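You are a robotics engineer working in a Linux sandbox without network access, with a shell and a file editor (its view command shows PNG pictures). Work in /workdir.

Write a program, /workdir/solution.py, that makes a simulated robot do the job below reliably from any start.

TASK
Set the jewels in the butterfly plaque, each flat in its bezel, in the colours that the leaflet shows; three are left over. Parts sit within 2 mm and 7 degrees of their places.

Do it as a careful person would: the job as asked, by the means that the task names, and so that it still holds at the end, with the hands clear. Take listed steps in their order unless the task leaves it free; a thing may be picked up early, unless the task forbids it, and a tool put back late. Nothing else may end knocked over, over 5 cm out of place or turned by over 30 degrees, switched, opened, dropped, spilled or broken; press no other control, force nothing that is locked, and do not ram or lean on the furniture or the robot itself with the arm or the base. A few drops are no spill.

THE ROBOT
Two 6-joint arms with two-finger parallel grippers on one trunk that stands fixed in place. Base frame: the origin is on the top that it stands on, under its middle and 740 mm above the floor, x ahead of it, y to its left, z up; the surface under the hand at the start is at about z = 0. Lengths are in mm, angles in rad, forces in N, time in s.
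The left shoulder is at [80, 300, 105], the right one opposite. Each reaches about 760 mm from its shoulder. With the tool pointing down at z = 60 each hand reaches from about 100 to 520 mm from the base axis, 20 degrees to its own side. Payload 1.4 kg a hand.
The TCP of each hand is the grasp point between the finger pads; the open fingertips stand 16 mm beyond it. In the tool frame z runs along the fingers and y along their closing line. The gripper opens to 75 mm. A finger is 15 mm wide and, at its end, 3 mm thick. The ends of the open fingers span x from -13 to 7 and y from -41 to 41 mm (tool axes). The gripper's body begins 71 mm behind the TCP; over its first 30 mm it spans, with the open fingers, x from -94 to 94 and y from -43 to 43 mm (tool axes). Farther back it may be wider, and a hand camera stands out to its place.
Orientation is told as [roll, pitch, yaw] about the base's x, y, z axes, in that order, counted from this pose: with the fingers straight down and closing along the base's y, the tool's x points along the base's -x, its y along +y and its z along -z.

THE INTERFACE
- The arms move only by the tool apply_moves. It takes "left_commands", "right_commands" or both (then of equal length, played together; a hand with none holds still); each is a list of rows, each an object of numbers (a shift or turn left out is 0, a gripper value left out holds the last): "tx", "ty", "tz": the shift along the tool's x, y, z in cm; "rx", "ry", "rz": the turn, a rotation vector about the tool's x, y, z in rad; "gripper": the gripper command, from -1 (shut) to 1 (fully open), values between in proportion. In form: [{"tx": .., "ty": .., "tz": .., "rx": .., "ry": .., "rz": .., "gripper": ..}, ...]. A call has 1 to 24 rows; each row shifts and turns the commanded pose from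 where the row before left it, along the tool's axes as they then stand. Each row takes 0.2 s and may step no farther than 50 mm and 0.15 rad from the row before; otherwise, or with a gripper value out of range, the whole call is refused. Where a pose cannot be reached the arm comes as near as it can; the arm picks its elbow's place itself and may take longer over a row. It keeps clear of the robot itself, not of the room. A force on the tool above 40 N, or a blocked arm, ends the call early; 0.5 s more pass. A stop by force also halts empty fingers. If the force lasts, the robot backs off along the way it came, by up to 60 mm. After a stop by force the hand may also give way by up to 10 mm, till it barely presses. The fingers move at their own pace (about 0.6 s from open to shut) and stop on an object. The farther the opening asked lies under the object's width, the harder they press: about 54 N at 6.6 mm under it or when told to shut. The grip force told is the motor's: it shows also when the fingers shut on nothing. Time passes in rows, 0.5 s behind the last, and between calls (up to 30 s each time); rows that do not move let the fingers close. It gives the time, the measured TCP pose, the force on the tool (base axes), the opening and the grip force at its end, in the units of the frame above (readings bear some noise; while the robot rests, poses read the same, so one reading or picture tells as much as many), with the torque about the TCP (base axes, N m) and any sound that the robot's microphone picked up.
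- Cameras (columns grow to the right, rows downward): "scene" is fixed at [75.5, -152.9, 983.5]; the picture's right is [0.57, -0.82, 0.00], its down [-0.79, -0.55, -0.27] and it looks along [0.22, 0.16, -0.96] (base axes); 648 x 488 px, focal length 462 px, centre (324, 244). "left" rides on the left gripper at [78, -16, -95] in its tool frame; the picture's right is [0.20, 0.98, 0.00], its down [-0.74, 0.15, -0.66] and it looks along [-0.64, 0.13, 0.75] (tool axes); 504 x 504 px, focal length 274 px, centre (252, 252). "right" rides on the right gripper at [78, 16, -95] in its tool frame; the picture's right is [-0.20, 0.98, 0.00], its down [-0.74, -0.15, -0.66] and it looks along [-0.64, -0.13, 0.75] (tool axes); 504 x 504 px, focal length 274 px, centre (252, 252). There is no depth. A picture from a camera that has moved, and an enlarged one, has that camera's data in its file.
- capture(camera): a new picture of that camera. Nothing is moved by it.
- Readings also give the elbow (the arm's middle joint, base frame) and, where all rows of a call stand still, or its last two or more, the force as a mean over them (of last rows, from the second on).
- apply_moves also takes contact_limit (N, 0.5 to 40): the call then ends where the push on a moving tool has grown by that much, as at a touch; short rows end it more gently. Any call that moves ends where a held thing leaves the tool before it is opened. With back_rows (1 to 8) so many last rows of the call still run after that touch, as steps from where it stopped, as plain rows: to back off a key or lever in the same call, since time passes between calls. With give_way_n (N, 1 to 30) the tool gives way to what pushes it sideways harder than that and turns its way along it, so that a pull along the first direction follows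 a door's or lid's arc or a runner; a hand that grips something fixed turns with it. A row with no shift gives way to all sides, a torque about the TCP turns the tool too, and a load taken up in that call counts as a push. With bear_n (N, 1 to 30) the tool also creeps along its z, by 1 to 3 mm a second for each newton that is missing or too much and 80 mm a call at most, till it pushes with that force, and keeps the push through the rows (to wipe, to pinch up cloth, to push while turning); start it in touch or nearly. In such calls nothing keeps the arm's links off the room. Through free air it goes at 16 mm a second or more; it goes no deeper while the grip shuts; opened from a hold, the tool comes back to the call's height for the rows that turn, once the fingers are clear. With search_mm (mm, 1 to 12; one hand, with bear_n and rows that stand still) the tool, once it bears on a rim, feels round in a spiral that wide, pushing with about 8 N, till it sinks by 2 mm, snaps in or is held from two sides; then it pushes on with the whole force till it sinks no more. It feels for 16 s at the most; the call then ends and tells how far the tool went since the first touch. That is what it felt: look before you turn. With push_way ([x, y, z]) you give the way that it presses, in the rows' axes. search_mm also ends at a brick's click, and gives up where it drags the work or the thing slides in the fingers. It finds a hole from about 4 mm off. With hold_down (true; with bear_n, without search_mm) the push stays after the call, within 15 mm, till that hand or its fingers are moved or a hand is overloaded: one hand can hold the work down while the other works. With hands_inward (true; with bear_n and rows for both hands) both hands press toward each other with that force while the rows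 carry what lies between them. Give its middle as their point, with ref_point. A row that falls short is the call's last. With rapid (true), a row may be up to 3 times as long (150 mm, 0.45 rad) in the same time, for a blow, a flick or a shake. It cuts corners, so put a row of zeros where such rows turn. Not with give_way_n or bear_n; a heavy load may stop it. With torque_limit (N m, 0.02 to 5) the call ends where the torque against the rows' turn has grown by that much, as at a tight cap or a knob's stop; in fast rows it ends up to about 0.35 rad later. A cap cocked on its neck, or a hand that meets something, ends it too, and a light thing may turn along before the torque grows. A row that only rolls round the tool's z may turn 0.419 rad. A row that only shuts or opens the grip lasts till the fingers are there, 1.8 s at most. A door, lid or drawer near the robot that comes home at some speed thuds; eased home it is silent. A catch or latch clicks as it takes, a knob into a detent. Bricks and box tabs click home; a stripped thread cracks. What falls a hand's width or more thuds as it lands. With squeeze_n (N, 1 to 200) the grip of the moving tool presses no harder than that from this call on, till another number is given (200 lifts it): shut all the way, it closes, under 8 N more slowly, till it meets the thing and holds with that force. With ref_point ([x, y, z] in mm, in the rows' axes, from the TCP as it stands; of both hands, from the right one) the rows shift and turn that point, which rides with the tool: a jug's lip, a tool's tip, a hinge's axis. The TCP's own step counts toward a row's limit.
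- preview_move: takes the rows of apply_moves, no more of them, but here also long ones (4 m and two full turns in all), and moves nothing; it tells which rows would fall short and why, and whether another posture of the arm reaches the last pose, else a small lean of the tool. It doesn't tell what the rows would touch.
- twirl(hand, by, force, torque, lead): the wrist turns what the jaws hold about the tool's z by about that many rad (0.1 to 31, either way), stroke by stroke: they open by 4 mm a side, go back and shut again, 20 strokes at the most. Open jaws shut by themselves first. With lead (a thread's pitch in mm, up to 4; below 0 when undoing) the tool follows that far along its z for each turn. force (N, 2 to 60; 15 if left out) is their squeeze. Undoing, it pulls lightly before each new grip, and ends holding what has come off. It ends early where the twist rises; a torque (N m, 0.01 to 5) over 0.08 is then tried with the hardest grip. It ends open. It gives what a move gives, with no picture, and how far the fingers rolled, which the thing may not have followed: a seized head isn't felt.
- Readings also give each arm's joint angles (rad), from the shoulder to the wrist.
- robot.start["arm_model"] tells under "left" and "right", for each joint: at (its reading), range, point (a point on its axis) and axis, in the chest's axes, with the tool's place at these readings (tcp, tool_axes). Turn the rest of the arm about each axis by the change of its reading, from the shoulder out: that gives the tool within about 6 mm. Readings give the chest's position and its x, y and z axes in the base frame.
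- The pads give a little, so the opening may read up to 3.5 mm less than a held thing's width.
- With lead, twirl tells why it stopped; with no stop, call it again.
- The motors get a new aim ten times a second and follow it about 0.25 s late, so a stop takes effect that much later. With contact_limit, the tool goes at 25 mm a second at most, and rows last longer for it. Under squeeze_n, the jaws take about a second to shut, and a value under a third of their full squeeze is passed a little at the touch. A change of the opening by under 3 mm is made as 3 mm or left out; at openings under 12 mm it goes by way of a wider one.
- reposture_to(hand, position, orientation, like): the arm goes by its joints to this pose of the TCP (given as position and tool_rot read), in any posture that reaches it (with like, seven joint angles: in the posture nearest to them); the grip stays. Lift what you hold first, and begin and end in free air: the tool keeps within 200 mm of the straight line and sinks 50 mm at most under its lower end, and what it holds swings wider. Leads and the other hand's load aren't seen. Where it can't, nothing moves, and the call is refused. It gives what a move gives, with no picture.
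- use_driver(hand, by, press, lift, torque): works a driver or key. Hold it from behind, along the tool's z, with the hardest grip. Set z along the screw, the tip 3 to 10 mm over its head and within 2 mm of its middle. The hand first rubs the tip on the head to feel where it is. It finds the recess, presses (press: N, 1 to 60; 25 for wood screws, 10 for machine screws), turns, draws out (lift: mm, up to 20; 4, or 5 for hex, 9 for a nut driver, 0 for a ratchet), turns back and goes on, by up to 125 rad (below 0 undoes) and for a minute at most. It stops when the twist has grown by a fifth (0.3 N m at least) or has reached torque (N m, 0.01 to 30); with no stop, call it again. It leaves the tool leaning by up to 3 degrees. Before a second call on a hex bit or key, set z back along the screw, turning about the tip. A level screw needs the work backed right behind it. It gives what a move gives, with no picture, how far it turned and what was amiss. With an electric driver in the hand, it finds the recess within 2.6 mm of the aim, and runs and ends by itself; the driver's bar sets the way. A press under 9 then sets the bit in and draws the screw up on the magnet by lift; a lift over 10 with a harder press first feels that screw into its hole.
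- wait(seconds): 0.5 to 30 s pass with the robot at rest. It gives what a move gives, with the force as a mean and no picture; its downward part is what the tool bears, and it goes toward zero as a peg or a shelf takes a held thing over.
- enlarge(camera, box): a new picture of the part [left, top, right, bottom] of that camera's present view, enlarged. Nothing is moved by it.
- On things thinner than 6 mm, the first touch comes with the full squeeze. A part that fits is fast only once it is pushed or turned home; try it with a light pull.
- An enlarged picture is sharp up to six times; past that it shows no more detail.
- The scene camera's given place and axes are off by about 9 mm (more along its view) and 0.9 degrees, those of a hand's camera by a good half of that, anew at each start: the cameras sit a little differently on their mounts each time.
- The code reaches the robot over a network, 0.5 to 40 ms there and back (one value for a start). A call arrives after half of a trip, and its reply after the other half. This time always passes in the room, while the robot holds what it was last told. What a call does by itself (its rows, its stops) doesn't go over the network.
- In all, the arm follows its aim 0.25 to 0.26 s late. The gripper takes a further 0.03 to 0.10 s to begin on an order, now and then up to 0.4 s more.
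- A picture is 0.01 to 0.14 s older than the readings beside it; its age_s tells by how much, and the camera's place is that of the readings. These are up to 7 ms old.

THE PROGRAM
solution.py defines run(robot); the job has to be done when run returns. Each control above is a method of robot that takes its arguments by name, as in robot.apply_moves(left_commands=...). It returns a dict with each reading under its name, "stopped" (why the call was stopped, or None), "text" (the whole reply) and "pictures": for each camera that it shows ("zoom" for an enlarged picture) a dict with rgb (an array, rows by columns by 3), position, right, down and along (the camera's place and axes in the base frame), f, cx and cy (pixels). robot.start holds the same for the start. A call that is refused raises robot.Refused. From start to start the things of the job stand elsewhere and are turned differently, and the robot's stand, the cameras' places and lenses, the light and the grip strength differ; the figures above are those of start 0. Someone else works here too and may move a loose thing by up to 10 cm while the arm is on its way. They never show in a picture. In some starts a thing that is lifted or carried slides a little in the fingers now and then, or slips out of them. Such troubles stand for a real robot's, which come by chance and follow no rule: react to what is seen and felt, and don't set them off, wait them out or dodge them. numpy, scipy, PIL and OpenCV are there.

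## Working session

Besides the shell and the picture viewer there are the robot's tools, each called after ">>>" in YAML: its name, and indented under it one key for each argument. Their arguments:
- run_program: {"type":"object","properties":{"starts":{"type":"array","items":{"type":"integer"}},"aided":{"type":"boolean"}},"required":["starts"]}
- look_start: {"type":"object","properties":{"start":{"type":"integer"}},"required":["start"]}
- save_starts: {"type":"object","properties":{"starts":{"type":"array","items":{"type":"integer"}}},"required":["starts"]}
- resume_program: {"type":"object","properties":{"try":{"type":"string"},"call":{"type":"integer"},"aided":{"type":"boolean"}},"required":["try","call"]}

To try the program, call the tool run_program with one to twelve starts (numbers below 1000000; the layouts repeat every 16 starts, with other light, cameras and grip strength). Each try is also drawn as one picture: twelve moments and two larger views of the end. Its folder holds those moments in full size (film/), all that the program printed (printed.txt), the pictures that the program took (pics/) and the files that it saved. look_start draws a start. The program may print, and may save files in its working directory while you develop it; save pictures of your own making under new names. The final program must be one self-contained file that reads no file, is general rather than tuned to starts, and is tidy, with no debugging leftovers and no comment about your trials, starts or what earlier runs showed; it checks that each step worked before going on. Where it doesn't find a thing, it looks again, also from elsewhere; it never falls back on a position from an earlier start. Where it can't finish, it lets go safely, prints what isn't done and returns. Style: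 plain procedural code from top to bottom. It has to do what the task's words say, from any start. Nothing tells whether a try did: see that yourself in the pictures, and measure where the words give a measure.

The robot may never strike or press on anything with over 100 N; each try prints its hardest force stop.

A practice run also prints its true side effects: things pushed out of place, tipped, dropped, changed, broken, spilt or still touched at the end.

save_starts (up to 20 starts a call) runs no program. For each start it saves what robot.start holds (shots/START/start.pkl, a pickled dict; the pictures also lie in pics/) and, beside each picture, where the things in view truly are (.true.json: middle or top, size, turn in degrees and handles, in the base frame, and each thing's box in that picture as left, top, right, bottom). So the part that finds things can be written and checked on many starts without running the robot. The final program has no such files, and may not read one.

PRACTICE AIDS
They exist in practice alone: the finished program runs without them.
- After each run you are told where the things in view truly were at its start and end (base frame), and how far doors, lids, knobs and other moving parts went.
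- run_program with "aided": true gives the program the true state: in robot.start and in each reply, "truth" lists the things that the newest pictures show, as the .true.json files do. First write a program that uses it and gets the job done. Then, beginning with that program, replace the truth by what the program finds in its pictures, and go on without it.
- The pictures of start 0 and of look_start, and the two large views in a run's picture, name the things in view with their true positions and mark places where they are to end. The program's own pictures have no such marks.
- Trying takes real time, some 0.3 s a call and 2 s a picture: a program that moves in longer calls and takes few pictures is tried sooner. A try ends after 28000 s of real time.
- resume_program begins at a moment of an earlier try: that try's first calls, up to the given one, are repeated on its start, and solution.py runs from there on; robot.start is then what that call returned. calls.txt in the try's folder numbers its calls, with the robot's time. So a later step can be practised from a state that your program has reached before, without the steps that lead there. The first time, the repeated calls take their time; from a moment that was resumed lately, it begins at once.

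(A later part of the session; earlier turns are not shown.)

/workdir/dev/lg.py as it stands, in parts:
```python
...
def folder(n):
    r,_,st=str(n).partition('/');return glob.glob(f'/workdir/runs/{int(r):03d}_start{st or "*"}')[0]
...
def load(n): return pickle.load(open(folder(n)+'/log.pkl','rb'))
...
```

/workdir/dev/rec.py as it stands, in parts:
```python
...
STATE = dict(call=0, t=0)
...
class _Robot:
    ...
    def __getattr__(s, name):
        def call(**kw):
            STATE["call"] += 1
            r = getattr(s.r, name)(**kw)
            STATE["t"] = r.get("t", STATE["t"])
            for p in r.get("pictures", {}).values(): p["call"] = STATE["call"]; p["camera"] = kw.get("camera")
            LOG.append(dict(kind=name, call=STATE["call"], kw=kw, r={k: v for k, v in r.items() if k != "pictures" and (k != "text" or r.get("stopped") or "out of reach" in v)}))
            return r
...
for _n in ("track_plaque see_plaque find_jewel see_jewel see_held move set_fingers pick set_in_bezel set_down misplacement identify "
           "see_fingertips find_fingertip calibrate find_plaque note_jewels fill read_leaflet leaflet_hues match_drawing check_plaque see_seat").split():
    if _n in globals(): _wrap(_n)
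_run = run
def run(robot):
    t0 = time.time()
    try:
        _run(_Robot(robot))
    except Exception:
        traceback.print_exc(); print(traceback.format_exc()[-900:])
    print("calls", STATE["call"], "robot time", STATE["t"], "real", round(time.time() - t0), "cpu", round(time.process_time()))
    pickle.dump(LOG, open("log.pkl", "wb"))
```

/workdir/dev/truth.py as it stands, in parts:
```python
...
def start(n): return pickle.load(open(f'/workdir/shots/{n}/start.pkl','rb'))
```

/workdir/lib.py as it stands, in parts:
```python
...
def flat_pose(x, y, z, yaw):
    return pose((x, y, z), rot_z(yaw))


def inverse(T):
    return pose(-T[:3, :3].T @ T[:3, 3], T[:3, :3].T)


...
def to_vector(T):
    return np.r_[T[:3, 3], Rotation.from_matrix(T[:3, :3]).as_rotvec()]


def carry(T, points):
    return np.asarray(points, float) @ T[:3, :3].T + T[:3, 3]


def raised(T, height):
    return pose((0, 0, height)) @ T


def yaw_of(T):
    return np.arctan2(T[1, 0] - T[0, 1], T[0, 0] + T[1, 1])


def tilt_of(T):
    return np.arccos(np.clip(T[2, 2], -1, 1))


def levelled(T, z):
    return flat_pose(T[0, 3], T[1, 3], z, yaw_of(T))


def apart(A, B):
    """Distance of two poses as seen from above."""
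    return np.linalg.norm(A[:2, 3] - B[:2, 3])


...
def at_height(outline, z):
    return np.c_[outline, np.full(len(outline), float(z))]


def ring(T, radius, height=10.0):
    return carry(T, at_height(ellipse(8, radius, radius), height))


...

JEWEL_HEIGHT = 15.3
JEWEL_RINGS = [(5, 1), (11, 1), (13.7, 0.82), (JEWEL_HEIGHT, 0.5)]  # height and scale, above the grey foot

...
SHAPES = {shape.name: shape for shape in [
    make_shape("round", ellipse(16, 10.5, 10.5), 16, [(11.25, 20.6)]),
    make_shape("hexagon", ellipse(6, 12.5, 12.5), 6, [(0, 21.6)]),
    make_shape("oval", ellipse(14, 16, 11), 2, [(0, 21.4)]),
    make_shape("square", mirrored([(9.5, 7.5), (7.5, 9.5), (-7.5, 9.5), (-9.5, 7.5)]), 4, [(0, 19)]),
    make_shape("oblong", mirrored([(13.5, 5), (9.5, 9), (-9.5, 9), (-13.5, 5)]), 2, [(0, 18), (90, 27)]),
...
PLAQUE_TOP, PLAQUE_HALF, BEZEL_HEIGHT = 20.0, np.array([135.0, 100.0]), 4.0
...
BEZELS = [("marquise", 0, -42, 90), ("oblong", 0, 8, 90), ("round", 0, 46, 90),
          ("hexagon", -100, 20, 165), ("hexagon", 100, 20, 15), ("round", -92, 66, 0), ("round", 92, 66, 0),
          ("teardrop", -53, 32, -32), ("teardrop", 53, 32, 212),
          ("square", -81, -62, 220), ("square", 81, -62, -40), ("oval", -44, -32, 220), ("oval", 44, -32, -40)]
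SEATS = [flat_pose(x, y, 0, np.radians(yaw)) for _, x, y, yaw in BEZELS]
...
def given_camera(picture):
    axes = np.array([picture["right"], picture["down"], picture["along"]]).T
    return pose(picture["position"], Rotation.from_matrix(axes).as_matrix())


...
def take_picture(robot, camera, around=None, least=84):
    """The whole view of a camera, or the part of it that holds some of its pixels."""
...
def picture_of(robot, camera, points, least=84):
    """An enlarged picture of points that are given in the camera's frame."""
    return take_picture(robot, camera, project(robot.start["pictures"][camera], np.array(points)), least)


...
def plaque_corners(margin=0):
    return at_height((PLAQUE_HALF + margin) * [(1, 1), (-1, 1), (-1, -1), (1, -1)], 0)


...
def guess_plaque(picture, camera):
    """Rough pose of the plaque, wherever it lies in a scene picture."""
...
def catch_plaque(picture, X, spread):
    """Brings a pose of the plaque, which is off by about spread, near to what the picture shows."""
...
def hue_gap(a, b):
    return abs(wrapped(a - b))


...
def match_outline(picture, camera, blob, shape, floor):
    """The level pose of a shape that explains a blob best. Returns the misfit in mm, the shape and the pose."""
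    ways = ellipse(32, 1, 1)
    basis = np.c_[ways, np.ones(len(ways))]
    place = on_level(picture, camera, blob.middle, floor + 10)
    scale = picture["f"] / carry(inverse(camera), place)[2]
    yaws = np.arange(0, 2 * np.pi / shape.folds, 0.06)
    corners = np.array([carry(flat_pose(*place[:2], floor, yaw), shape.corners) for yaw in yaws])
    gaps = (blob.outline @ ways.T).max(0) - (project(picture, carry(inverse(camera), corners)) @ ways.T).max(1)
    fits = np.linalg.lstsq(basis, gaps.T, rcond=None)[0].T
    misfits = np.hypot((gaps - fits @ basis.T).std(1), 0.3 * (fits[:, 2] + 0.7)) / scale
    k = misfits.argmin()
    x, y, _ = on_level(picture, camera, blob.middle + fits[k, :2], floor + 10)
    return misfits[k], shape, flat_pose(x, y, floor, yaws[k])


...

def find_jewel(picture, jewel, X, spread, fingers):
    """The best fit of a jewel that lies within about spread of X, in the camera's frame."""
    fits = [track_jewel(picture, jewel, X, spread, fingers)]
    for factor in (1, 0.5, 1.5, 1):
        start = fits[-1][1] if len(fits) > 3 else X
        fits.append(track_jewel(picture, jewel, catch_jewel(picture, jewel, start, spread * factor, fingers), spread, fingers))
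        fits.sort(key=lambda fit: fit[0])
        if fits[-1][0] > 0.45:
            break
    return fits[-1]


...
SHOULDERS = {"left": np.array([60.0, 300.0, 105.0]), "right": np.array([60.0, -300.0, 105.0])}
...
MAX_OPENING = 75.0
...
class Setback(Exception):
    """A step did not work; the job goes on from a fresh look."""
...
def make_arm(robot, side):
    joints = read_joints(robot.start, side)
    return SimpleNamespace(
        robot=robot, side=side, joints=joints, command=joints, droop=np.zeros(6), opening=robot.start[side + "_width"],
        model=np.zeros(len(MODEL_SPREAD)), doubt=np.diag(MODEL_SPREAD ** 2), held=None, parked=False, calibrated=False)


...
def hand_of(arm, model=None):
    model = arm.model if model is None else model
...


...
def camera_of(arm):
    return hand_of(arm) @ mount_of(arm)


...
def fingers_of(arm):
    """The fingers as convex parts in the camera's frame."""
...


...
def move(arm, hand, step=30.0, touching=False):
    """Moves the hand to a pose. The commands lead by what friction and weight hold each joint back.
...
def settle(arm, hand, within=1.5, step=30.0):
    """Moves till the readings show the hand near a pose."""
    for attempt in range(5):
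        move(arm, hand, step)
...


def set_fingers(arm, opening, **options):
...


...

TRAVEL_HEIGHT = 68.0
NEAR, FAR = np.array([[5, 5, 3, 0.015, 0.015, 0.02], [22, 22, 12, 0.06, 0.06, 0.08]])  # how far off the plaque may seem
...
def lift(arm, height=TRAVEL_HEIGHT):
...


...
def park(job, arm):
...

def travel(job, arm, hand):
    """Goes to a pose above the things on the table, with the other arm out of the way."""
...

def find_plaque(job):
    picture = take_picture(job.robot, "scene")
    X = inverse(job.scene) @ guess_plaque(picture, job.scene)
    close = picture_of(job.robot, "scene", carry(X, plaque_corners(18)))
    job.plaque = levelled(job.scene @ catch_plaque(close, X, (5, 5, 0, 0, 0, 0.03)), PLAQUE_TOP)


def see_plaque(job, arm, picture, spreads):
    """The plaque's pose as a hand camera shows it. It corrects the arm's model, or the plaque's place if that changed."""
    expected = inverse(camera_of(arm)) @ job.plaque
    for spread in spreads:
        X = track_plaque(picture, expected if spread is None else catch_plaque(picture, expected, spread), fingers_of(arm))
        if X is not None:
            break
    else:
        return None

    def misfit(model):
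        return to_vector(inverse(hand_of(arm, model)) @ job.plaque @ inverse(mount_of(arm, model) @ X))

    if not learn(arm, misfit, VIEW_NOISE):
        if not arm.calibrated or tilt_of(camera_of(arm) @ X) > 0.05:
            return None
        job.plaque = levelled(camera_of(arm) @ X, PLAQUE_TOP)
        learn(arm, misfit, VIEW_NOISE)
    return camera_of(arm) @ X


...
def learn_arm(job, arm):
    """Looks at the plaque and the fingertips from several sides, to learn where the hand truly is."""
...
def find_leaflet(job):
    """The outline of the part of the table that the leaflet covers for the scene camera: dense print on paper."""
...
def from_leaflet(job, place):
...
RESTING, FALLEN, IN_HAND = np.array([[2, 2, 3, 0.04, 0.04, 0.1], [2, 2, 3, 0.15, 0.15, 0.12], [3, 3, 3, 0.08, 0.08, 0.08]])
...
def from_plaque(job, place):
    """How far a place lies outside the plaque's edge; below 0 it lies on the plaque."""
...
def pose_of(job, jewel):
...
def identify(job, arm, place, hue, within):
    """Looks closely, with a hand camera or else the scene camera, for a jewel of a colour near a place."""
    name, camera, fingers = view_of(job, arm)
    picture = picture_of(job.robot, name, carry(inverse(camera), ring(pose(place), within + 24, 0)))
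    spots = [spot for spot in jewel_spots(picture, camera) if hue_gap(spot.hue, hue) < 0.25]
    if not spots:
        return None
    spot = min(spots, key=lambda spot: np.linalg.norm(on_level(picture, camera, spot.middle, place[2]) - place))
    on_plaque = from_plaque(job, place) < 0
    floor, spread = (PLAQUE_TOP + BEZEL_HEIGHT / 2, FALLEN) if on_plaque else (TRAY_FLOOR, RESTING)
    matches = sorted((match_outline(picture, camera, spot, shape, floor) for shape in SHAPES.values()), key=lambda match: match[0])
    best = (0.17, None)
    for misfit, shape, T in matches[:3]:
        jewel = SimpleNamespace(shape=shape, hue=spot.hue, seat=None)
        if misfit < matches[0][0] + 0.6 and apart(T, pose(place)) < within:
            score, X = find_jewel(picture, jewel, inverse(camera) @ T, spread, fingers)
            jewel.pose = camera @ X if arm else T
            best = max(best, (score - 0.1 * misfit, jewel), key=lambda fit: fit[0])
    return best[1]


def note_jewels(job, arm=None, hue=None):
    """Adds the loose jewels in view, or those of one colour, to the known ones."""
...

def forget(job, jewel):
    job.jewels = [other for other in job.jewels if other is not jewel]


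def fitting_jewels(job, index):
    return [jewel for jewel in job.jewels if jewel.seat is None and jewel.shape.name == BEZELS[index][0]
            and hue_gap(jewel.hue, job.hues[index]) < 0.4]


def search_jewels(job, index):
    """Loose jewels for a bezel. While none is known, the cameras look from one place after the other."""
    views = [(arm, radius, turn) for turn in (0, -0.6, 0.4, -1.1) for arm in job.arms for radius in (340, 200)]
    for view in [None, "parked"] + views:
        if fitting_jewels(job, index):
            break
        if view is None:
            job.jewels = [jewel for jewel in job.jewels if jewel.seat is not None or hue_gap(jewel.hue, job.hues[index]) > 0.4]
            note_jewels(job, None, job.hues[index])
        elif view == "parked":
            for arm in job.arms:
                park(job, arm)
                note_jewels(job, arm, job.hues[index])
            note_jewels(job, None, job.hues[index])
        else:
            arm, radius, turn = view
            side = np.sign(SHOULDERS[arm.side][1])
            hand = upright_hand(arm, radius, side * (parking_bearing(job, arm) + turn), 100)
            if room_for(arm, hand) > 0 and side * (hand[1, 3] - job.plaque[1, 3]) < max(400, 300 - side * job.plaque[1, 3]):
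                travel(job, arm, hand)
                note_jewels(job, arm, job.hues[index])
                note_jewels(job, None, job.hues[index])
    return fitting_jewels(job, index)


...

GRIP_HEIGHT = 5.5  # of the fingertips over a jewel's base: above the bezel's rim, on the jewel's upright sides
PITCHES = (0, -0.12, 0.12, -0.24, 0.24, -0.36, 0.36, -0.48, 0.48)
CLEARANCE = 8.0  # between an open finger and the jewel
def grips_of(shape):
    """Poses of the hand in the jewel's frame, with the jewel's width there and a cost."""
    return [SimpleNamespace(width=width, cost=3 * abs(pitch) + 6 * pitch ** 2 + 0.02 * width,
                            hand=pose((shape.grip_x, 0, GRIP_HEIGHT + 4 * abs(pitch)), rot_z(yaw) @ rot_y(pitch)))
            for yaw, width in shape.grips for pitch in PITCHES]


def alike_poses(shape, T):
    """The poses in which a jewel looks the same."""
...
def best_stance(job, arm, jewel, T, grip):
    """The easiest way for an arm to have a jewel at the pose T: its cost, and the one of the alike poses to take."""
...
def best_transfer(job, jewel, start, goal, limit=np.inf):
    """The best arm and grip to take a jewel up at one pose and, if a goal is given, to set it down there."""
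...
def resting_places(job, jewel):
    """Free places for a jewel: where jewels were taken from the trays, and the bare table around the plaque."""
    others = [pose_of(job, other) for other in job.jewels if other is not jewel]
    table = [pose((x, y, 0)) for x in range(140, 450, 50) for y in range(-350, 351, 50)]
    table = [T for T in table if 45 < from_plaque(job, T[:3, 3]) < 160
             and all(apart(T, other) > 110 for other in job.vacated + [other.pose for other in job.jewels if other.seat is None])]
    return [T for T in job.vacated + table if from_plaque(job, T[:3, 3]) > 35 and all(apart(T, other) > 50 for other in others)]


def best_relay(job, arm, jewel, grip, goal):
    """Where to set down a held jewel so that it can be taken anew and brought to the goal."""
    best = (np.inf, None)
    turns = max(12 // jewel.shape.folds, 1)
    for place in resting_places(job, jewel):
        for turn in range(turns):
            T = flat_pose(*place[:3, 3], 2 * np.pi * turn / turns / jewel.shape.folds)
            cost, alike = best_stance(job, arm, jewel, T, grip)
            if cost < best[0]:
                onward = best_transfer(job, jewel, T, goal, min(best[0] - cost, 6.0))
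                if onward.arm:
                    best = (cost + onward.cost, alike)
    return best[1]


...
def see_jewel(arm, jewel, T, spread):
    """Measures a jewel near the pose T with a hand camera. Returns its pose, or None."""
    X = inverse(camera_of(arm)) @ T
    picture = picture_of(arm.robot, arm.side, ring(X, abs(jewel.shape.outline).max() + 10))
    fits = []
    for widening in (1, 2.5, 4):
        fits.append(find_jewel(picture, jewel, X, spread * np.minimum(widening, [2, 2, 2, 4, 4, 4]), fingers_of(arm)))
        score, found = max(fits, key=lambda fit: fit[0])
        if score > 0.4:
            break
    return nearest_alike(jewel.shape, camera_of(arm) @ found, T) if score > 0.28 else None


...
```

```bash
cd /workdir; python3 - <<'E'
p='src/10_models.py';s=open(p).read()
s=s.replace('''JEWEL_HEIGHT = 15.3
JEWEL_RINGS = [(5, 1), (11, 1), (13.7, 0.82), (JEWEL_HEIGHT, 0.5)]''','''JEWEL_RINGS = [(5.8, 1), (11.8, 1), (14.5, 0.82), (16.1, 0.5)]''')
open(p,'w').write(s)

p='src/60_calibration.py';s=open(p).read()
a=s.index('def find_plaque');b=s.index('def see_plaque')
s=s[:a]+'''def find_plaque(job):
    picture = take_picture(job.robot, "scene")
    X = inverse(job.scene) @ guess_plaque(picture, job.scene)
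    close = picture_of(job.robot, "scene", carry(X, plaque_corners(18)))
    return levelled(job.scene @ catch_plaque(close, X, (5, 5, 0, 0, 0, 0.03)), PLAQUE_TOP)


def plaque_has_moved(job):
    """Parks the arms and looks with the scene camera whether the plaque lies elsewhere now."""
    for arm in job.arms:
        park(job, arm)
    now = find_plaque(job)
    if apart(now, job.plaque) < 6 and abs(yaw_of(inverse(now) @ job.plaque)) < 0.04:
        return False
    job.plaque = now
    return True


'''+s[b:]
s=s.replace("TRAVEL_HEIGHT = 68.0","TRAVEL_HEIGHT = 62.0")
open(p,'w').write(s)

p='src/70_survey.py';s=open(p).read()
a=s.index('def forget');b=s.index('def fitting_jewels')
s=s[:a]+'''def forget(job, jewel):
    job.jewels = [other for other in job.jewels if other is not jewel]


def forget_around(job, T):
    """Something was moved near a place, maybe a whole tray: what lay loose there has to be found anew."""
    job.jewels = [jewel for jewel in job.jewels if jewel.seat is not None or apart(jewel.pose, T) > 250]
    job.vacated = [place for place in job.vacated if apart(place, T) > 250]


'''+s[b:]
s=s.replace('''        if view is None:
            job.jewels = [jewel for jewel in job.jewels if jewel.seat is not None or hue_gap(jewel.hue, job.hues[index]) > 0.4]
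''','''        if view is None:
''')
open(p,'w').write(s)

p='src/80_planning.py';s=open(p).read()
s=s.replace("GRIP_HEIGHT = 5.5  # of the fingertips over","GRIP_HEIGHT = 6.2  # of the fingertips over")
s=s.replace("GRIP_HEIGHT + 4 * abs(pitch)","GRIP_HEIGHT + 4.5 * abs(pitch)")
s=s.replace("SimpleNamespace(width=width, cost=","SimpleNamespace(width=width, spoilt=False, cost=")
s=s.replace('''    return [T for T in job.vacated + table if from_plaque(job, T[:3, 3]) > 35 and all(apart(T, other) > 50 for other in others)]''',
'''    return [T for T in job.vacated + table if from_plaque(job, T[:3, 3]) > 35 and from_leaflet(job, T[:3, 3]) > 90
            and all(apart(T, other) > 50 for other in others)]''')
a=s.index('def best_relay')
s=s[:a]+'''def best_relay(job, arm, goal):
    """Where to set down the held jewel, if possible so that it can be taken anew and brought to the goal."""
    best, jewel = (np.inf, None), arm.held
    turns = max(12 // jewel.shape.folds, 1)
    for place in resting_places(job, jewel):
        for turn in range(turns):
            T = flat_pose(*place[:3, 3], 2 * np.pi * turn / turns / jewel.shape.folds)
            cost, alike = best_stance(job, arm, jewel, T, arm.grip)
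            cost += apart(T, hand_of(arm)) / 1000
            if cost < best[0] and goal is not None:
                cost += best_transfer(job, jewel, T, goal, min(best[0] - cost, 6.0)).cost + 1e-6
            best = min(best, (cost, alike), key=lambda relay: relay[0])
    return best[1]
'''
open(p,'w').write(s)
E
cat > src/85_handling.py <<'E'


# ---------------------------------------------------------------- taking and setting

SQUEEZE = 20.0


def nearest_alike(shape, T, model):
    return min(alike_poses(shape, T), key=lambda alike: abs(yaw_of(inverse(model) @ alike)))


def go_above(job, arm, hand):
    travel(job, arm, raised(hand, TRAVEL_HEIGHT - hand[2, 3]))


def see_jewel(arm, jewel, T, spread):
    """Measures a jewel near the pose T with a hand camera. Returns its pose, or None."""
    X = inverse(camera_of(arm)) @ T
    picture = picture_of(arm.robot, arm.side, ring(X, abs(jewel.shape.outline).max() + 10))
    fits = []
    for widening in (1, 2.5, 4):
        fits.append(find_jewel(picture, jewel, X, spread * np.minimum(widening, [2, 2, 2, 4, 4, 4]), fingers_of(arm)))
        score, found = max(fits, key=lambda fit: fit[0])
        if score > 0.4:
            break
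    return nearest_alike(jewel.shape, camera_of(arm) @ found, T) if score > 0.28 else None


def is_empty(arm):
    return arm.opening < 8


def see_held(arm):
    """Measures how the jewel sits between the fingers. A grip that would not get it into a bezel is spoilt."""
    if is_empty(arm):
        raise Setback("the jewel is not between the fingers")
    T = see_jewel(arm, arm.held, hand_of(arm) @ inverse(arm.grip.hand), IN_HAND)
    if T is not None:
        arm.grip.hand = inverse(T) @ hand_of(arm)
    fingertips = carry(arm.grip.hand, [(x, y * arm.opening / 2, 0) for x in (-5, 5) for y in (-1, 1)])
    if T is None or tilt_of(arm.grip.hand) > 0.7 or fingertips[:, 2].min() < 1.5:
        arm.grip.spoilt = True


def pick(job, plan):
    """Takes up a jewel, after the hand camera has shown the fingers at its sides."""
    arm, jewel, grip = plan.arm, plan.jewel, plan.grip
    set_fingers(arm, MAX_OPENING)
    go_above(job, arm, plan.start @ grip.hand)
    seen = identify(job, arm, carry(plan.start, [0, 0, 11]), jewel.hue, 28)
    if seen is None or seen.shape is not jewel.shape:
        forget_around(job, plan.start)
        note_jewels(job, arm)
        raise Setback("the jewel is not where it was")
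    T = jewel.pose = nearest_alike(jewel.shape, seen.pose, plan.start)
    if abs(yaw_of(inverse(plan.start) @ T)) > 0.3:
        raise Setback("the jewel lies turned")
    set_fingers(arm, grip.width + 2 * CLEARANCE)
    settle(arm, raised(T @ grip.hand, 18), within=2.5)
    for attempt in range(6):
        settle(arm, (levelled(T, T[2, 3]) if tilt_of(T) < 0.06 else T) @ grip.hand, within=1.5, step=10.0)
        T = see_jewel(arm, jewel, T, RESTING * [1.5, 1.5, 1, 1, 1, 1])
        if T is None:
            raise Setback("the jewel is not between the open fingers")
        jewel.pose = T
        error = to_vector(inverse(T @ grip.hand) @ hand_of(arm))
        error[2] = hand_of(arm)[2, 3] - (T @ grip.hand)[2, 3]
        if (abs(error) < np.array([2.0, 2.5, 1.6, 0.06, 0.06, 0.06]) * (1 + 0.1 * attempt)).all():
            break
    else:
        raise Setback("the fingers do not come to the jewel's sides")
    arm.held, arm.grip = jewel, grip
    set_fingers(arm, 0, squeeze_n=SQUEEZE)
    if from_plaque(job, T[:3, 3]) > 35 and all(apart(T, place) > 30 for place in job.vacated):
        job.vacated.append(T)
    move(arm, raised(hand_of(arm), 15), 10.0)
    see_held(arm)


def let_go(arm):
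    """Opens the fingers just clear of the jewel, and raises them off it."""
    jewel, arm.held = arm.held, None
    jewel.pose = hand_of(arm) @ inverse(arm.grip.hand)
    set_fingers(arm, arm.opening + 11)
    move(arm, raised(hand_of(arm), 16), 5.0)


def see_seat(job, arm, index, model, spreads):
    """The pose in which a jewel, turned about like the model, lies in a bezel, as the hand camera shows it."""
    plaque = see_plaque(job, arm, take_picture(job.robot, arm.side), spreads)
    if plaque is None or apart(plaque @ SEATS[index], model) > 15 or abs(yaw_of(inverse(plaque) @ job.plaque)) > 0.1:
        raise Setback("the plaque is not where it was")
    return nearest_alike(SHAPES[BEZELS[index][0]], plaque @ SEATS[index], model)


def misplacement(shape, T, seat):
    """How far a jewel is from its seat: sideways at its worst corner, and upward at its lowest and its highest."""
    corners = at_height(shape.outline, 0)
    offsets = carry(inverse(nearest_alike(shape, seat, T)) @ T, corners) - corners
    return np.linalg.norm(offsets[:, :2], axis=1).max(), offsets[:, 2].min(), offsets[:, 2].max()


def see_misplacement(job, arm, index, seat, anew):
    """The seat, and how far aside of it and above it the held jewel is. With anew, the grip is measured too."""
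    seat = see_seat(job, arm, index, seat, [None, NEAR, FAR])
    if anew:
        see_held(arm)
    if arm.grip.spoilt:
        raise Setback("the jewel has shifted in the fingers")
    aside, _, top = misplacement(arm.held.shape, hand_of(arm) @ inverse(arm.grip.hand), seat)
    return seat, aside, top


def sink(job, arm, index, seat):
    """Lines the jewel up over the rim and lowers it. Returns the seat, and whether the jewel went in."""
    for look in range(5):
        settle(arm, raised(seat, BEZEL_HEIGHT + 3) @ arm.grip.hand, within=1.0, step=6.0)
        seat, aside, top = see_misplacement(job, arm, index, seat, look == 0)
        if aside < 1.1 + 0.15 * look and top < BEZEL_HEIGHT + 6:
            break
    for deep_enough in (1.4, 2.2, 2.8):
        move(arm, raised(seat, -1.5) @ arm.grip.hand, 3.0, touching=True)
        seat, aside, top = see_misplacement(job, arm, index, seat, True)
        if top < deep_enough and aside < 2.0:
            return seat, True
    return seat, False


def is_seated(job, arm, jewel, index):
    """Looks whether a jewel lies flat in a bezel, and notes where it is."""
    seat = see_seat(job, arm, index, job.plaque @ SEATS[index], [None, NEAR, FAR])
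    T, jewel.seat = see_jewel(arm, jewel, seat, IN_HAND), None
    jewel.pose = seat if T is None else T
    aside, bottom, top = misplacement(jewel.shape, jewel.pose, seat)
    if T is not None and aside < 1.6 and top < 1.8 and top - bottom < 1.8:
        jewel.seat = index
    return jewel.seat is not None


def set_in_bezel(job, arm, index, seat):
    jewel = arm.held
    go_above(job, arm, seat @ arm.grip.hand)
    seat = see_misplacement(job, arm, index, seat, True)[0]
    settle(arm, raised(seat, 18) @ arm.grip.hand, within=2.0)
    for _ in range(4):
        seat, sunk = sink(job, arm, index, seat)
        if sunk:
            break
    else:
        arm.grip.spoilt = True
        raise Setback("the jewel does not sink into its bezel")
    let_go(arm)
    if not is_seated(job, arm, jewel, index):
        raise Setback("the jewel does not lie flat in its bezel")


def set_down(job, arm, T):
    """Sets the held jewel down at a free place."""
    if T is None:
        raise Setback("there is no free place for the jewel")
    go_above(job, arm, T @ arm.grip.hand)
    see_held(arm)
    settle(arm, raised(T, 10) @ arm.grip.hand, within=2.5)
    move(arm, raised(T, -3) @ arm.grip.hand, 3.0, touching=True)
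    let_go(arm)
E
cat > src/90_job.py <<'E'


# ---------------------------------------------------------------- the job

DIRECT_LIMIT = 5.0  # beyond this cost a jewel is rather set down on the way and taken anew


def calibrate(job, arm):
    """Learns an arm's model, and makes sure that nobody moved the plaque meanwhile."""
    learnt = learn_arm(job, arm)
    job.leaflet = find_leaflet(job)
    note_jewels(job)
    arm.calibrated = not plaque_has_moved(job) and learnt


def advance(job, index):
    """Takes the next step toward filling a bezel. Returns False if there is no jewel for it."""
    seat = job.plaque @ SEATS[index]
    for arm in job.arms:
        if arm.held:
            cost, alike = best_stance(job, arm, arm.held, seat, arm.grip)
            if not fits(job, arm.held, index):
                set_down(job, arm, best_relay(job, arm, None))
            elif cost < DIRECT_LIMIT and not arm.grip.spoilt:
                set_in_bezel(job, arm, index, alike)
            else:
                set_down(job, arm, best_relay(job, arm, seat))
            return True
    jewels = search_jewels(job, index)
    plans = [best_transfer(job, jewel, jewel.pose, seat, DIRECT_LIMIT) for jewel in jewels]
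    if not any(plan.arm for plan in plans):
        plans = [best_transfer(job, jewel, jewel.pose, None) for jewel in jewels]
    if not any(plan.arm for plan in plans):
        return False
    pick(job, min(plans, key=lambda plan: plan.cost))
    return True


def recover(job):
    """After a setback: raises the hands, looks for a jewel that fell, and makes sure of the plaque."""
    for arm in job.arms:
        if arm.held and is_empty(arm):
            fallen, arm.held = arm.held, None
            forget(job, fallen)
            lift(arm)
            set_fingers(arm, MAX_OPENING)
            note_jewels(job, arm, fallen.hue)
    plaque_has_moved(job)


def attempt(job, step, *arguments):
    """Takes a step. After a setback it recovers, and returns None."""
    try:
        return step(job, *arguments)
    except Setback as setback:
        print(f"Setback: {setback}")
    for _ in range(3):
        try:
            return recover(job)
        except Setback as setback:
            print(f"Setback: {setback}")


def empty_bezels(job):
    return [index for index in range(len(BEZELS)) if all(jewel.seat != index for jewel in job.jewels)]


def fill(job, index):
    for _ in range(16):
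        if index not in empty_bezels(job) or attempt(job, advance, index) is False:
            break


def inspect(job, jewel):
    """Looks once more at a jewel that was set."""
    plan = best_transfer(job, jewel, pose_of(job, jewel), None)
    if plan.arm is None:
        return True
    set_fingers(plan.arm, MAX_OPENING)
    go_above(job, plan.arm, plan.start @ plan.grip.hand)
    return is_seated(job, plan.arm, jewel, jewel.seat)


def put_away(job, arm):
    if arm.held:
        set_down(job, arm, best_relay(job, arm, None))
    park(job, arm)
    return True


def run(robot):
    job = SimpleNamespace(robot=robot, arms=[make_arm(robot, side) for side in SHOULDERS], jewels=[], vacated=[], hues=None,
                          scene=given_camera(robot.start["pictures"]["scene"]))
    job.plaque = find_plaque(job)
    for arm in job.arms * 4:
        if not arm.calibrated:
            attempt(job, calibrate, arm)
    for _ in range(2):
        if job.hues is None:
            job.hues = attempt(job, read_leaflet)
    for _ in range(3 if job.hues is not None and any(arm.calibrated for arm in job.arms) else 0):
        for index in empty_bezels(job):
            fill(job, index)
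        for jewel in 2 * list(job.jewels):
            if jewel.seat is not None and not jewel.inspected:
                jewel.inspected = attempt(job, inspect, jewel)
        if not empty_bezels(job):
            break
    for arm in job.arms:
        attempt(job, put_away, arm) or attempt(job, put_away, arm)
    for index in empty_bezels(job):
        print(f"Not done: the {BEZELS[index][0]} at {BEZELS[index][1:3]} on the plaque")
E
python3 - <<'E'
p='/workdir/src/70_survey.py';s=open(p).read()
s=s.replace("hue=spot.hue, seat=None)","hue=spot.hue, seat=None, inspected=False)")
a=s.index('def fitting_jewels');b=s.index('def search_jewels')
s=s[:a]+'''def fits(job, jewel, index):
    return jewel.shape.name == BEZELS[index][0] and hue_gap(jewel.hue, job.hues[index]) < 0.4


def fitting_jewels(job, index):
    return [jewel for jewel in job.jewels if jewel.seat is None and fits(job, jewel, index)]


'''+s[b:]
open(p,'w').write(s)
p='/workdir/src/85_handling.py';s=open(p).read()
s=s.replace("    fits = []\n","    tries = []\n").replace("fits.append(find_jewel","tries.append(find_jewel").replace("max(fits, key","max(tries, key")
open(p,'w').write(s)
p='/workdir/src/40_jewels.py';s=open(p).read()
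a=s.index('def find_jewel');s=s[:a]+s[a:].replace('fits','tries')
s=s.replace("    fits = np.linalg.lstsq","    shifts = np.linalg.lstsq").replace("gaps - fits @","gaps - shifts @").replace("(fits[:, 2]","(shifts[:, 2]").replace("+ fits[k, :2]","+ shifts[k, :2]")
open(p,'w').write(s)
p='/workdir/src/90_job.py';s=open(p).read()
s=s.replace("    job.plaque = find_plaque(job)\n","    job.plaque = find_plaque(job)\n    job.leaflet = find_leaflet(job)\n")
open(p,'w').write(s)
p='/workdir/dev/rec.py';s=open(p).read()
s=s.replace("see_seat\")","see_seat inspect recover is_seated plaque_has_moved let_go\")")
s=s.replace('''            STATE["call"] += 1
''','''            STATE["call"] += 1
            if STATE["call"] > STATE.get("cap", 1100): raise RuntimeError("call cap")
''')
s=s.replace("print(traceback.format_exc()[-900:])","print(traceback.format_exc()[-400:])")
s=s.replace("_run = run\n","_print = print\ndef print(*a): _print(STATE['call'], *[str(x)[:400] for x in a])\n_run = run\n")
open(p,'w').write(s)
E
echo "" > dev/x0.py; ./build.sh dev/x0.py; python3 -m pyflakes lib.py 2>/dev/null; python3 - <<'E'
import sys;sys.path.insert(0,'/workdir/dev')
from lg import *
import builtins,types,dis
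for k,f in vars(lib).items():
    if isinstance(f,types.FunctionType) and f.__module__=='lib':
        def walk(c):
            for i in dis.get_instructions(c):
                if i.opname=='LOAD_GLOBAL' and i.argval not in vars(lib) and not hasattr(builtins,i.argval): print(k,i.argval)
            for x in c.co_consts:
                if isinstance(x,types.CodeType): walk(x)
        walk(f.__code__)
for n in('11/17','11/18','11/20'):
    p=json.load(open(folder(n)+'/pics/000_scene.json'));print(sorted(glob.glob(folder(n)+'/film/*'))[-3:])
E
```

```text
['/workdir/runs/011_start17/film/09_349s.png', '/workdir/runs/011_start17/film/10_409s.png', '/workdir/runs/011_start17/film/11_459s.png']
['/workdir/runs/011_start18/film/09_351s.png', '/workdir/runs/011_start18/film/10_458s.png', '/workdir/runs/011_start18/film/11_506s.png']
['/workdir/runs/011_start20/film/09_389s.png', '/workdir/runs/011_start20/film/10_455s.png', '/workdir/runs/011_start20/film/11_516s.png']
```

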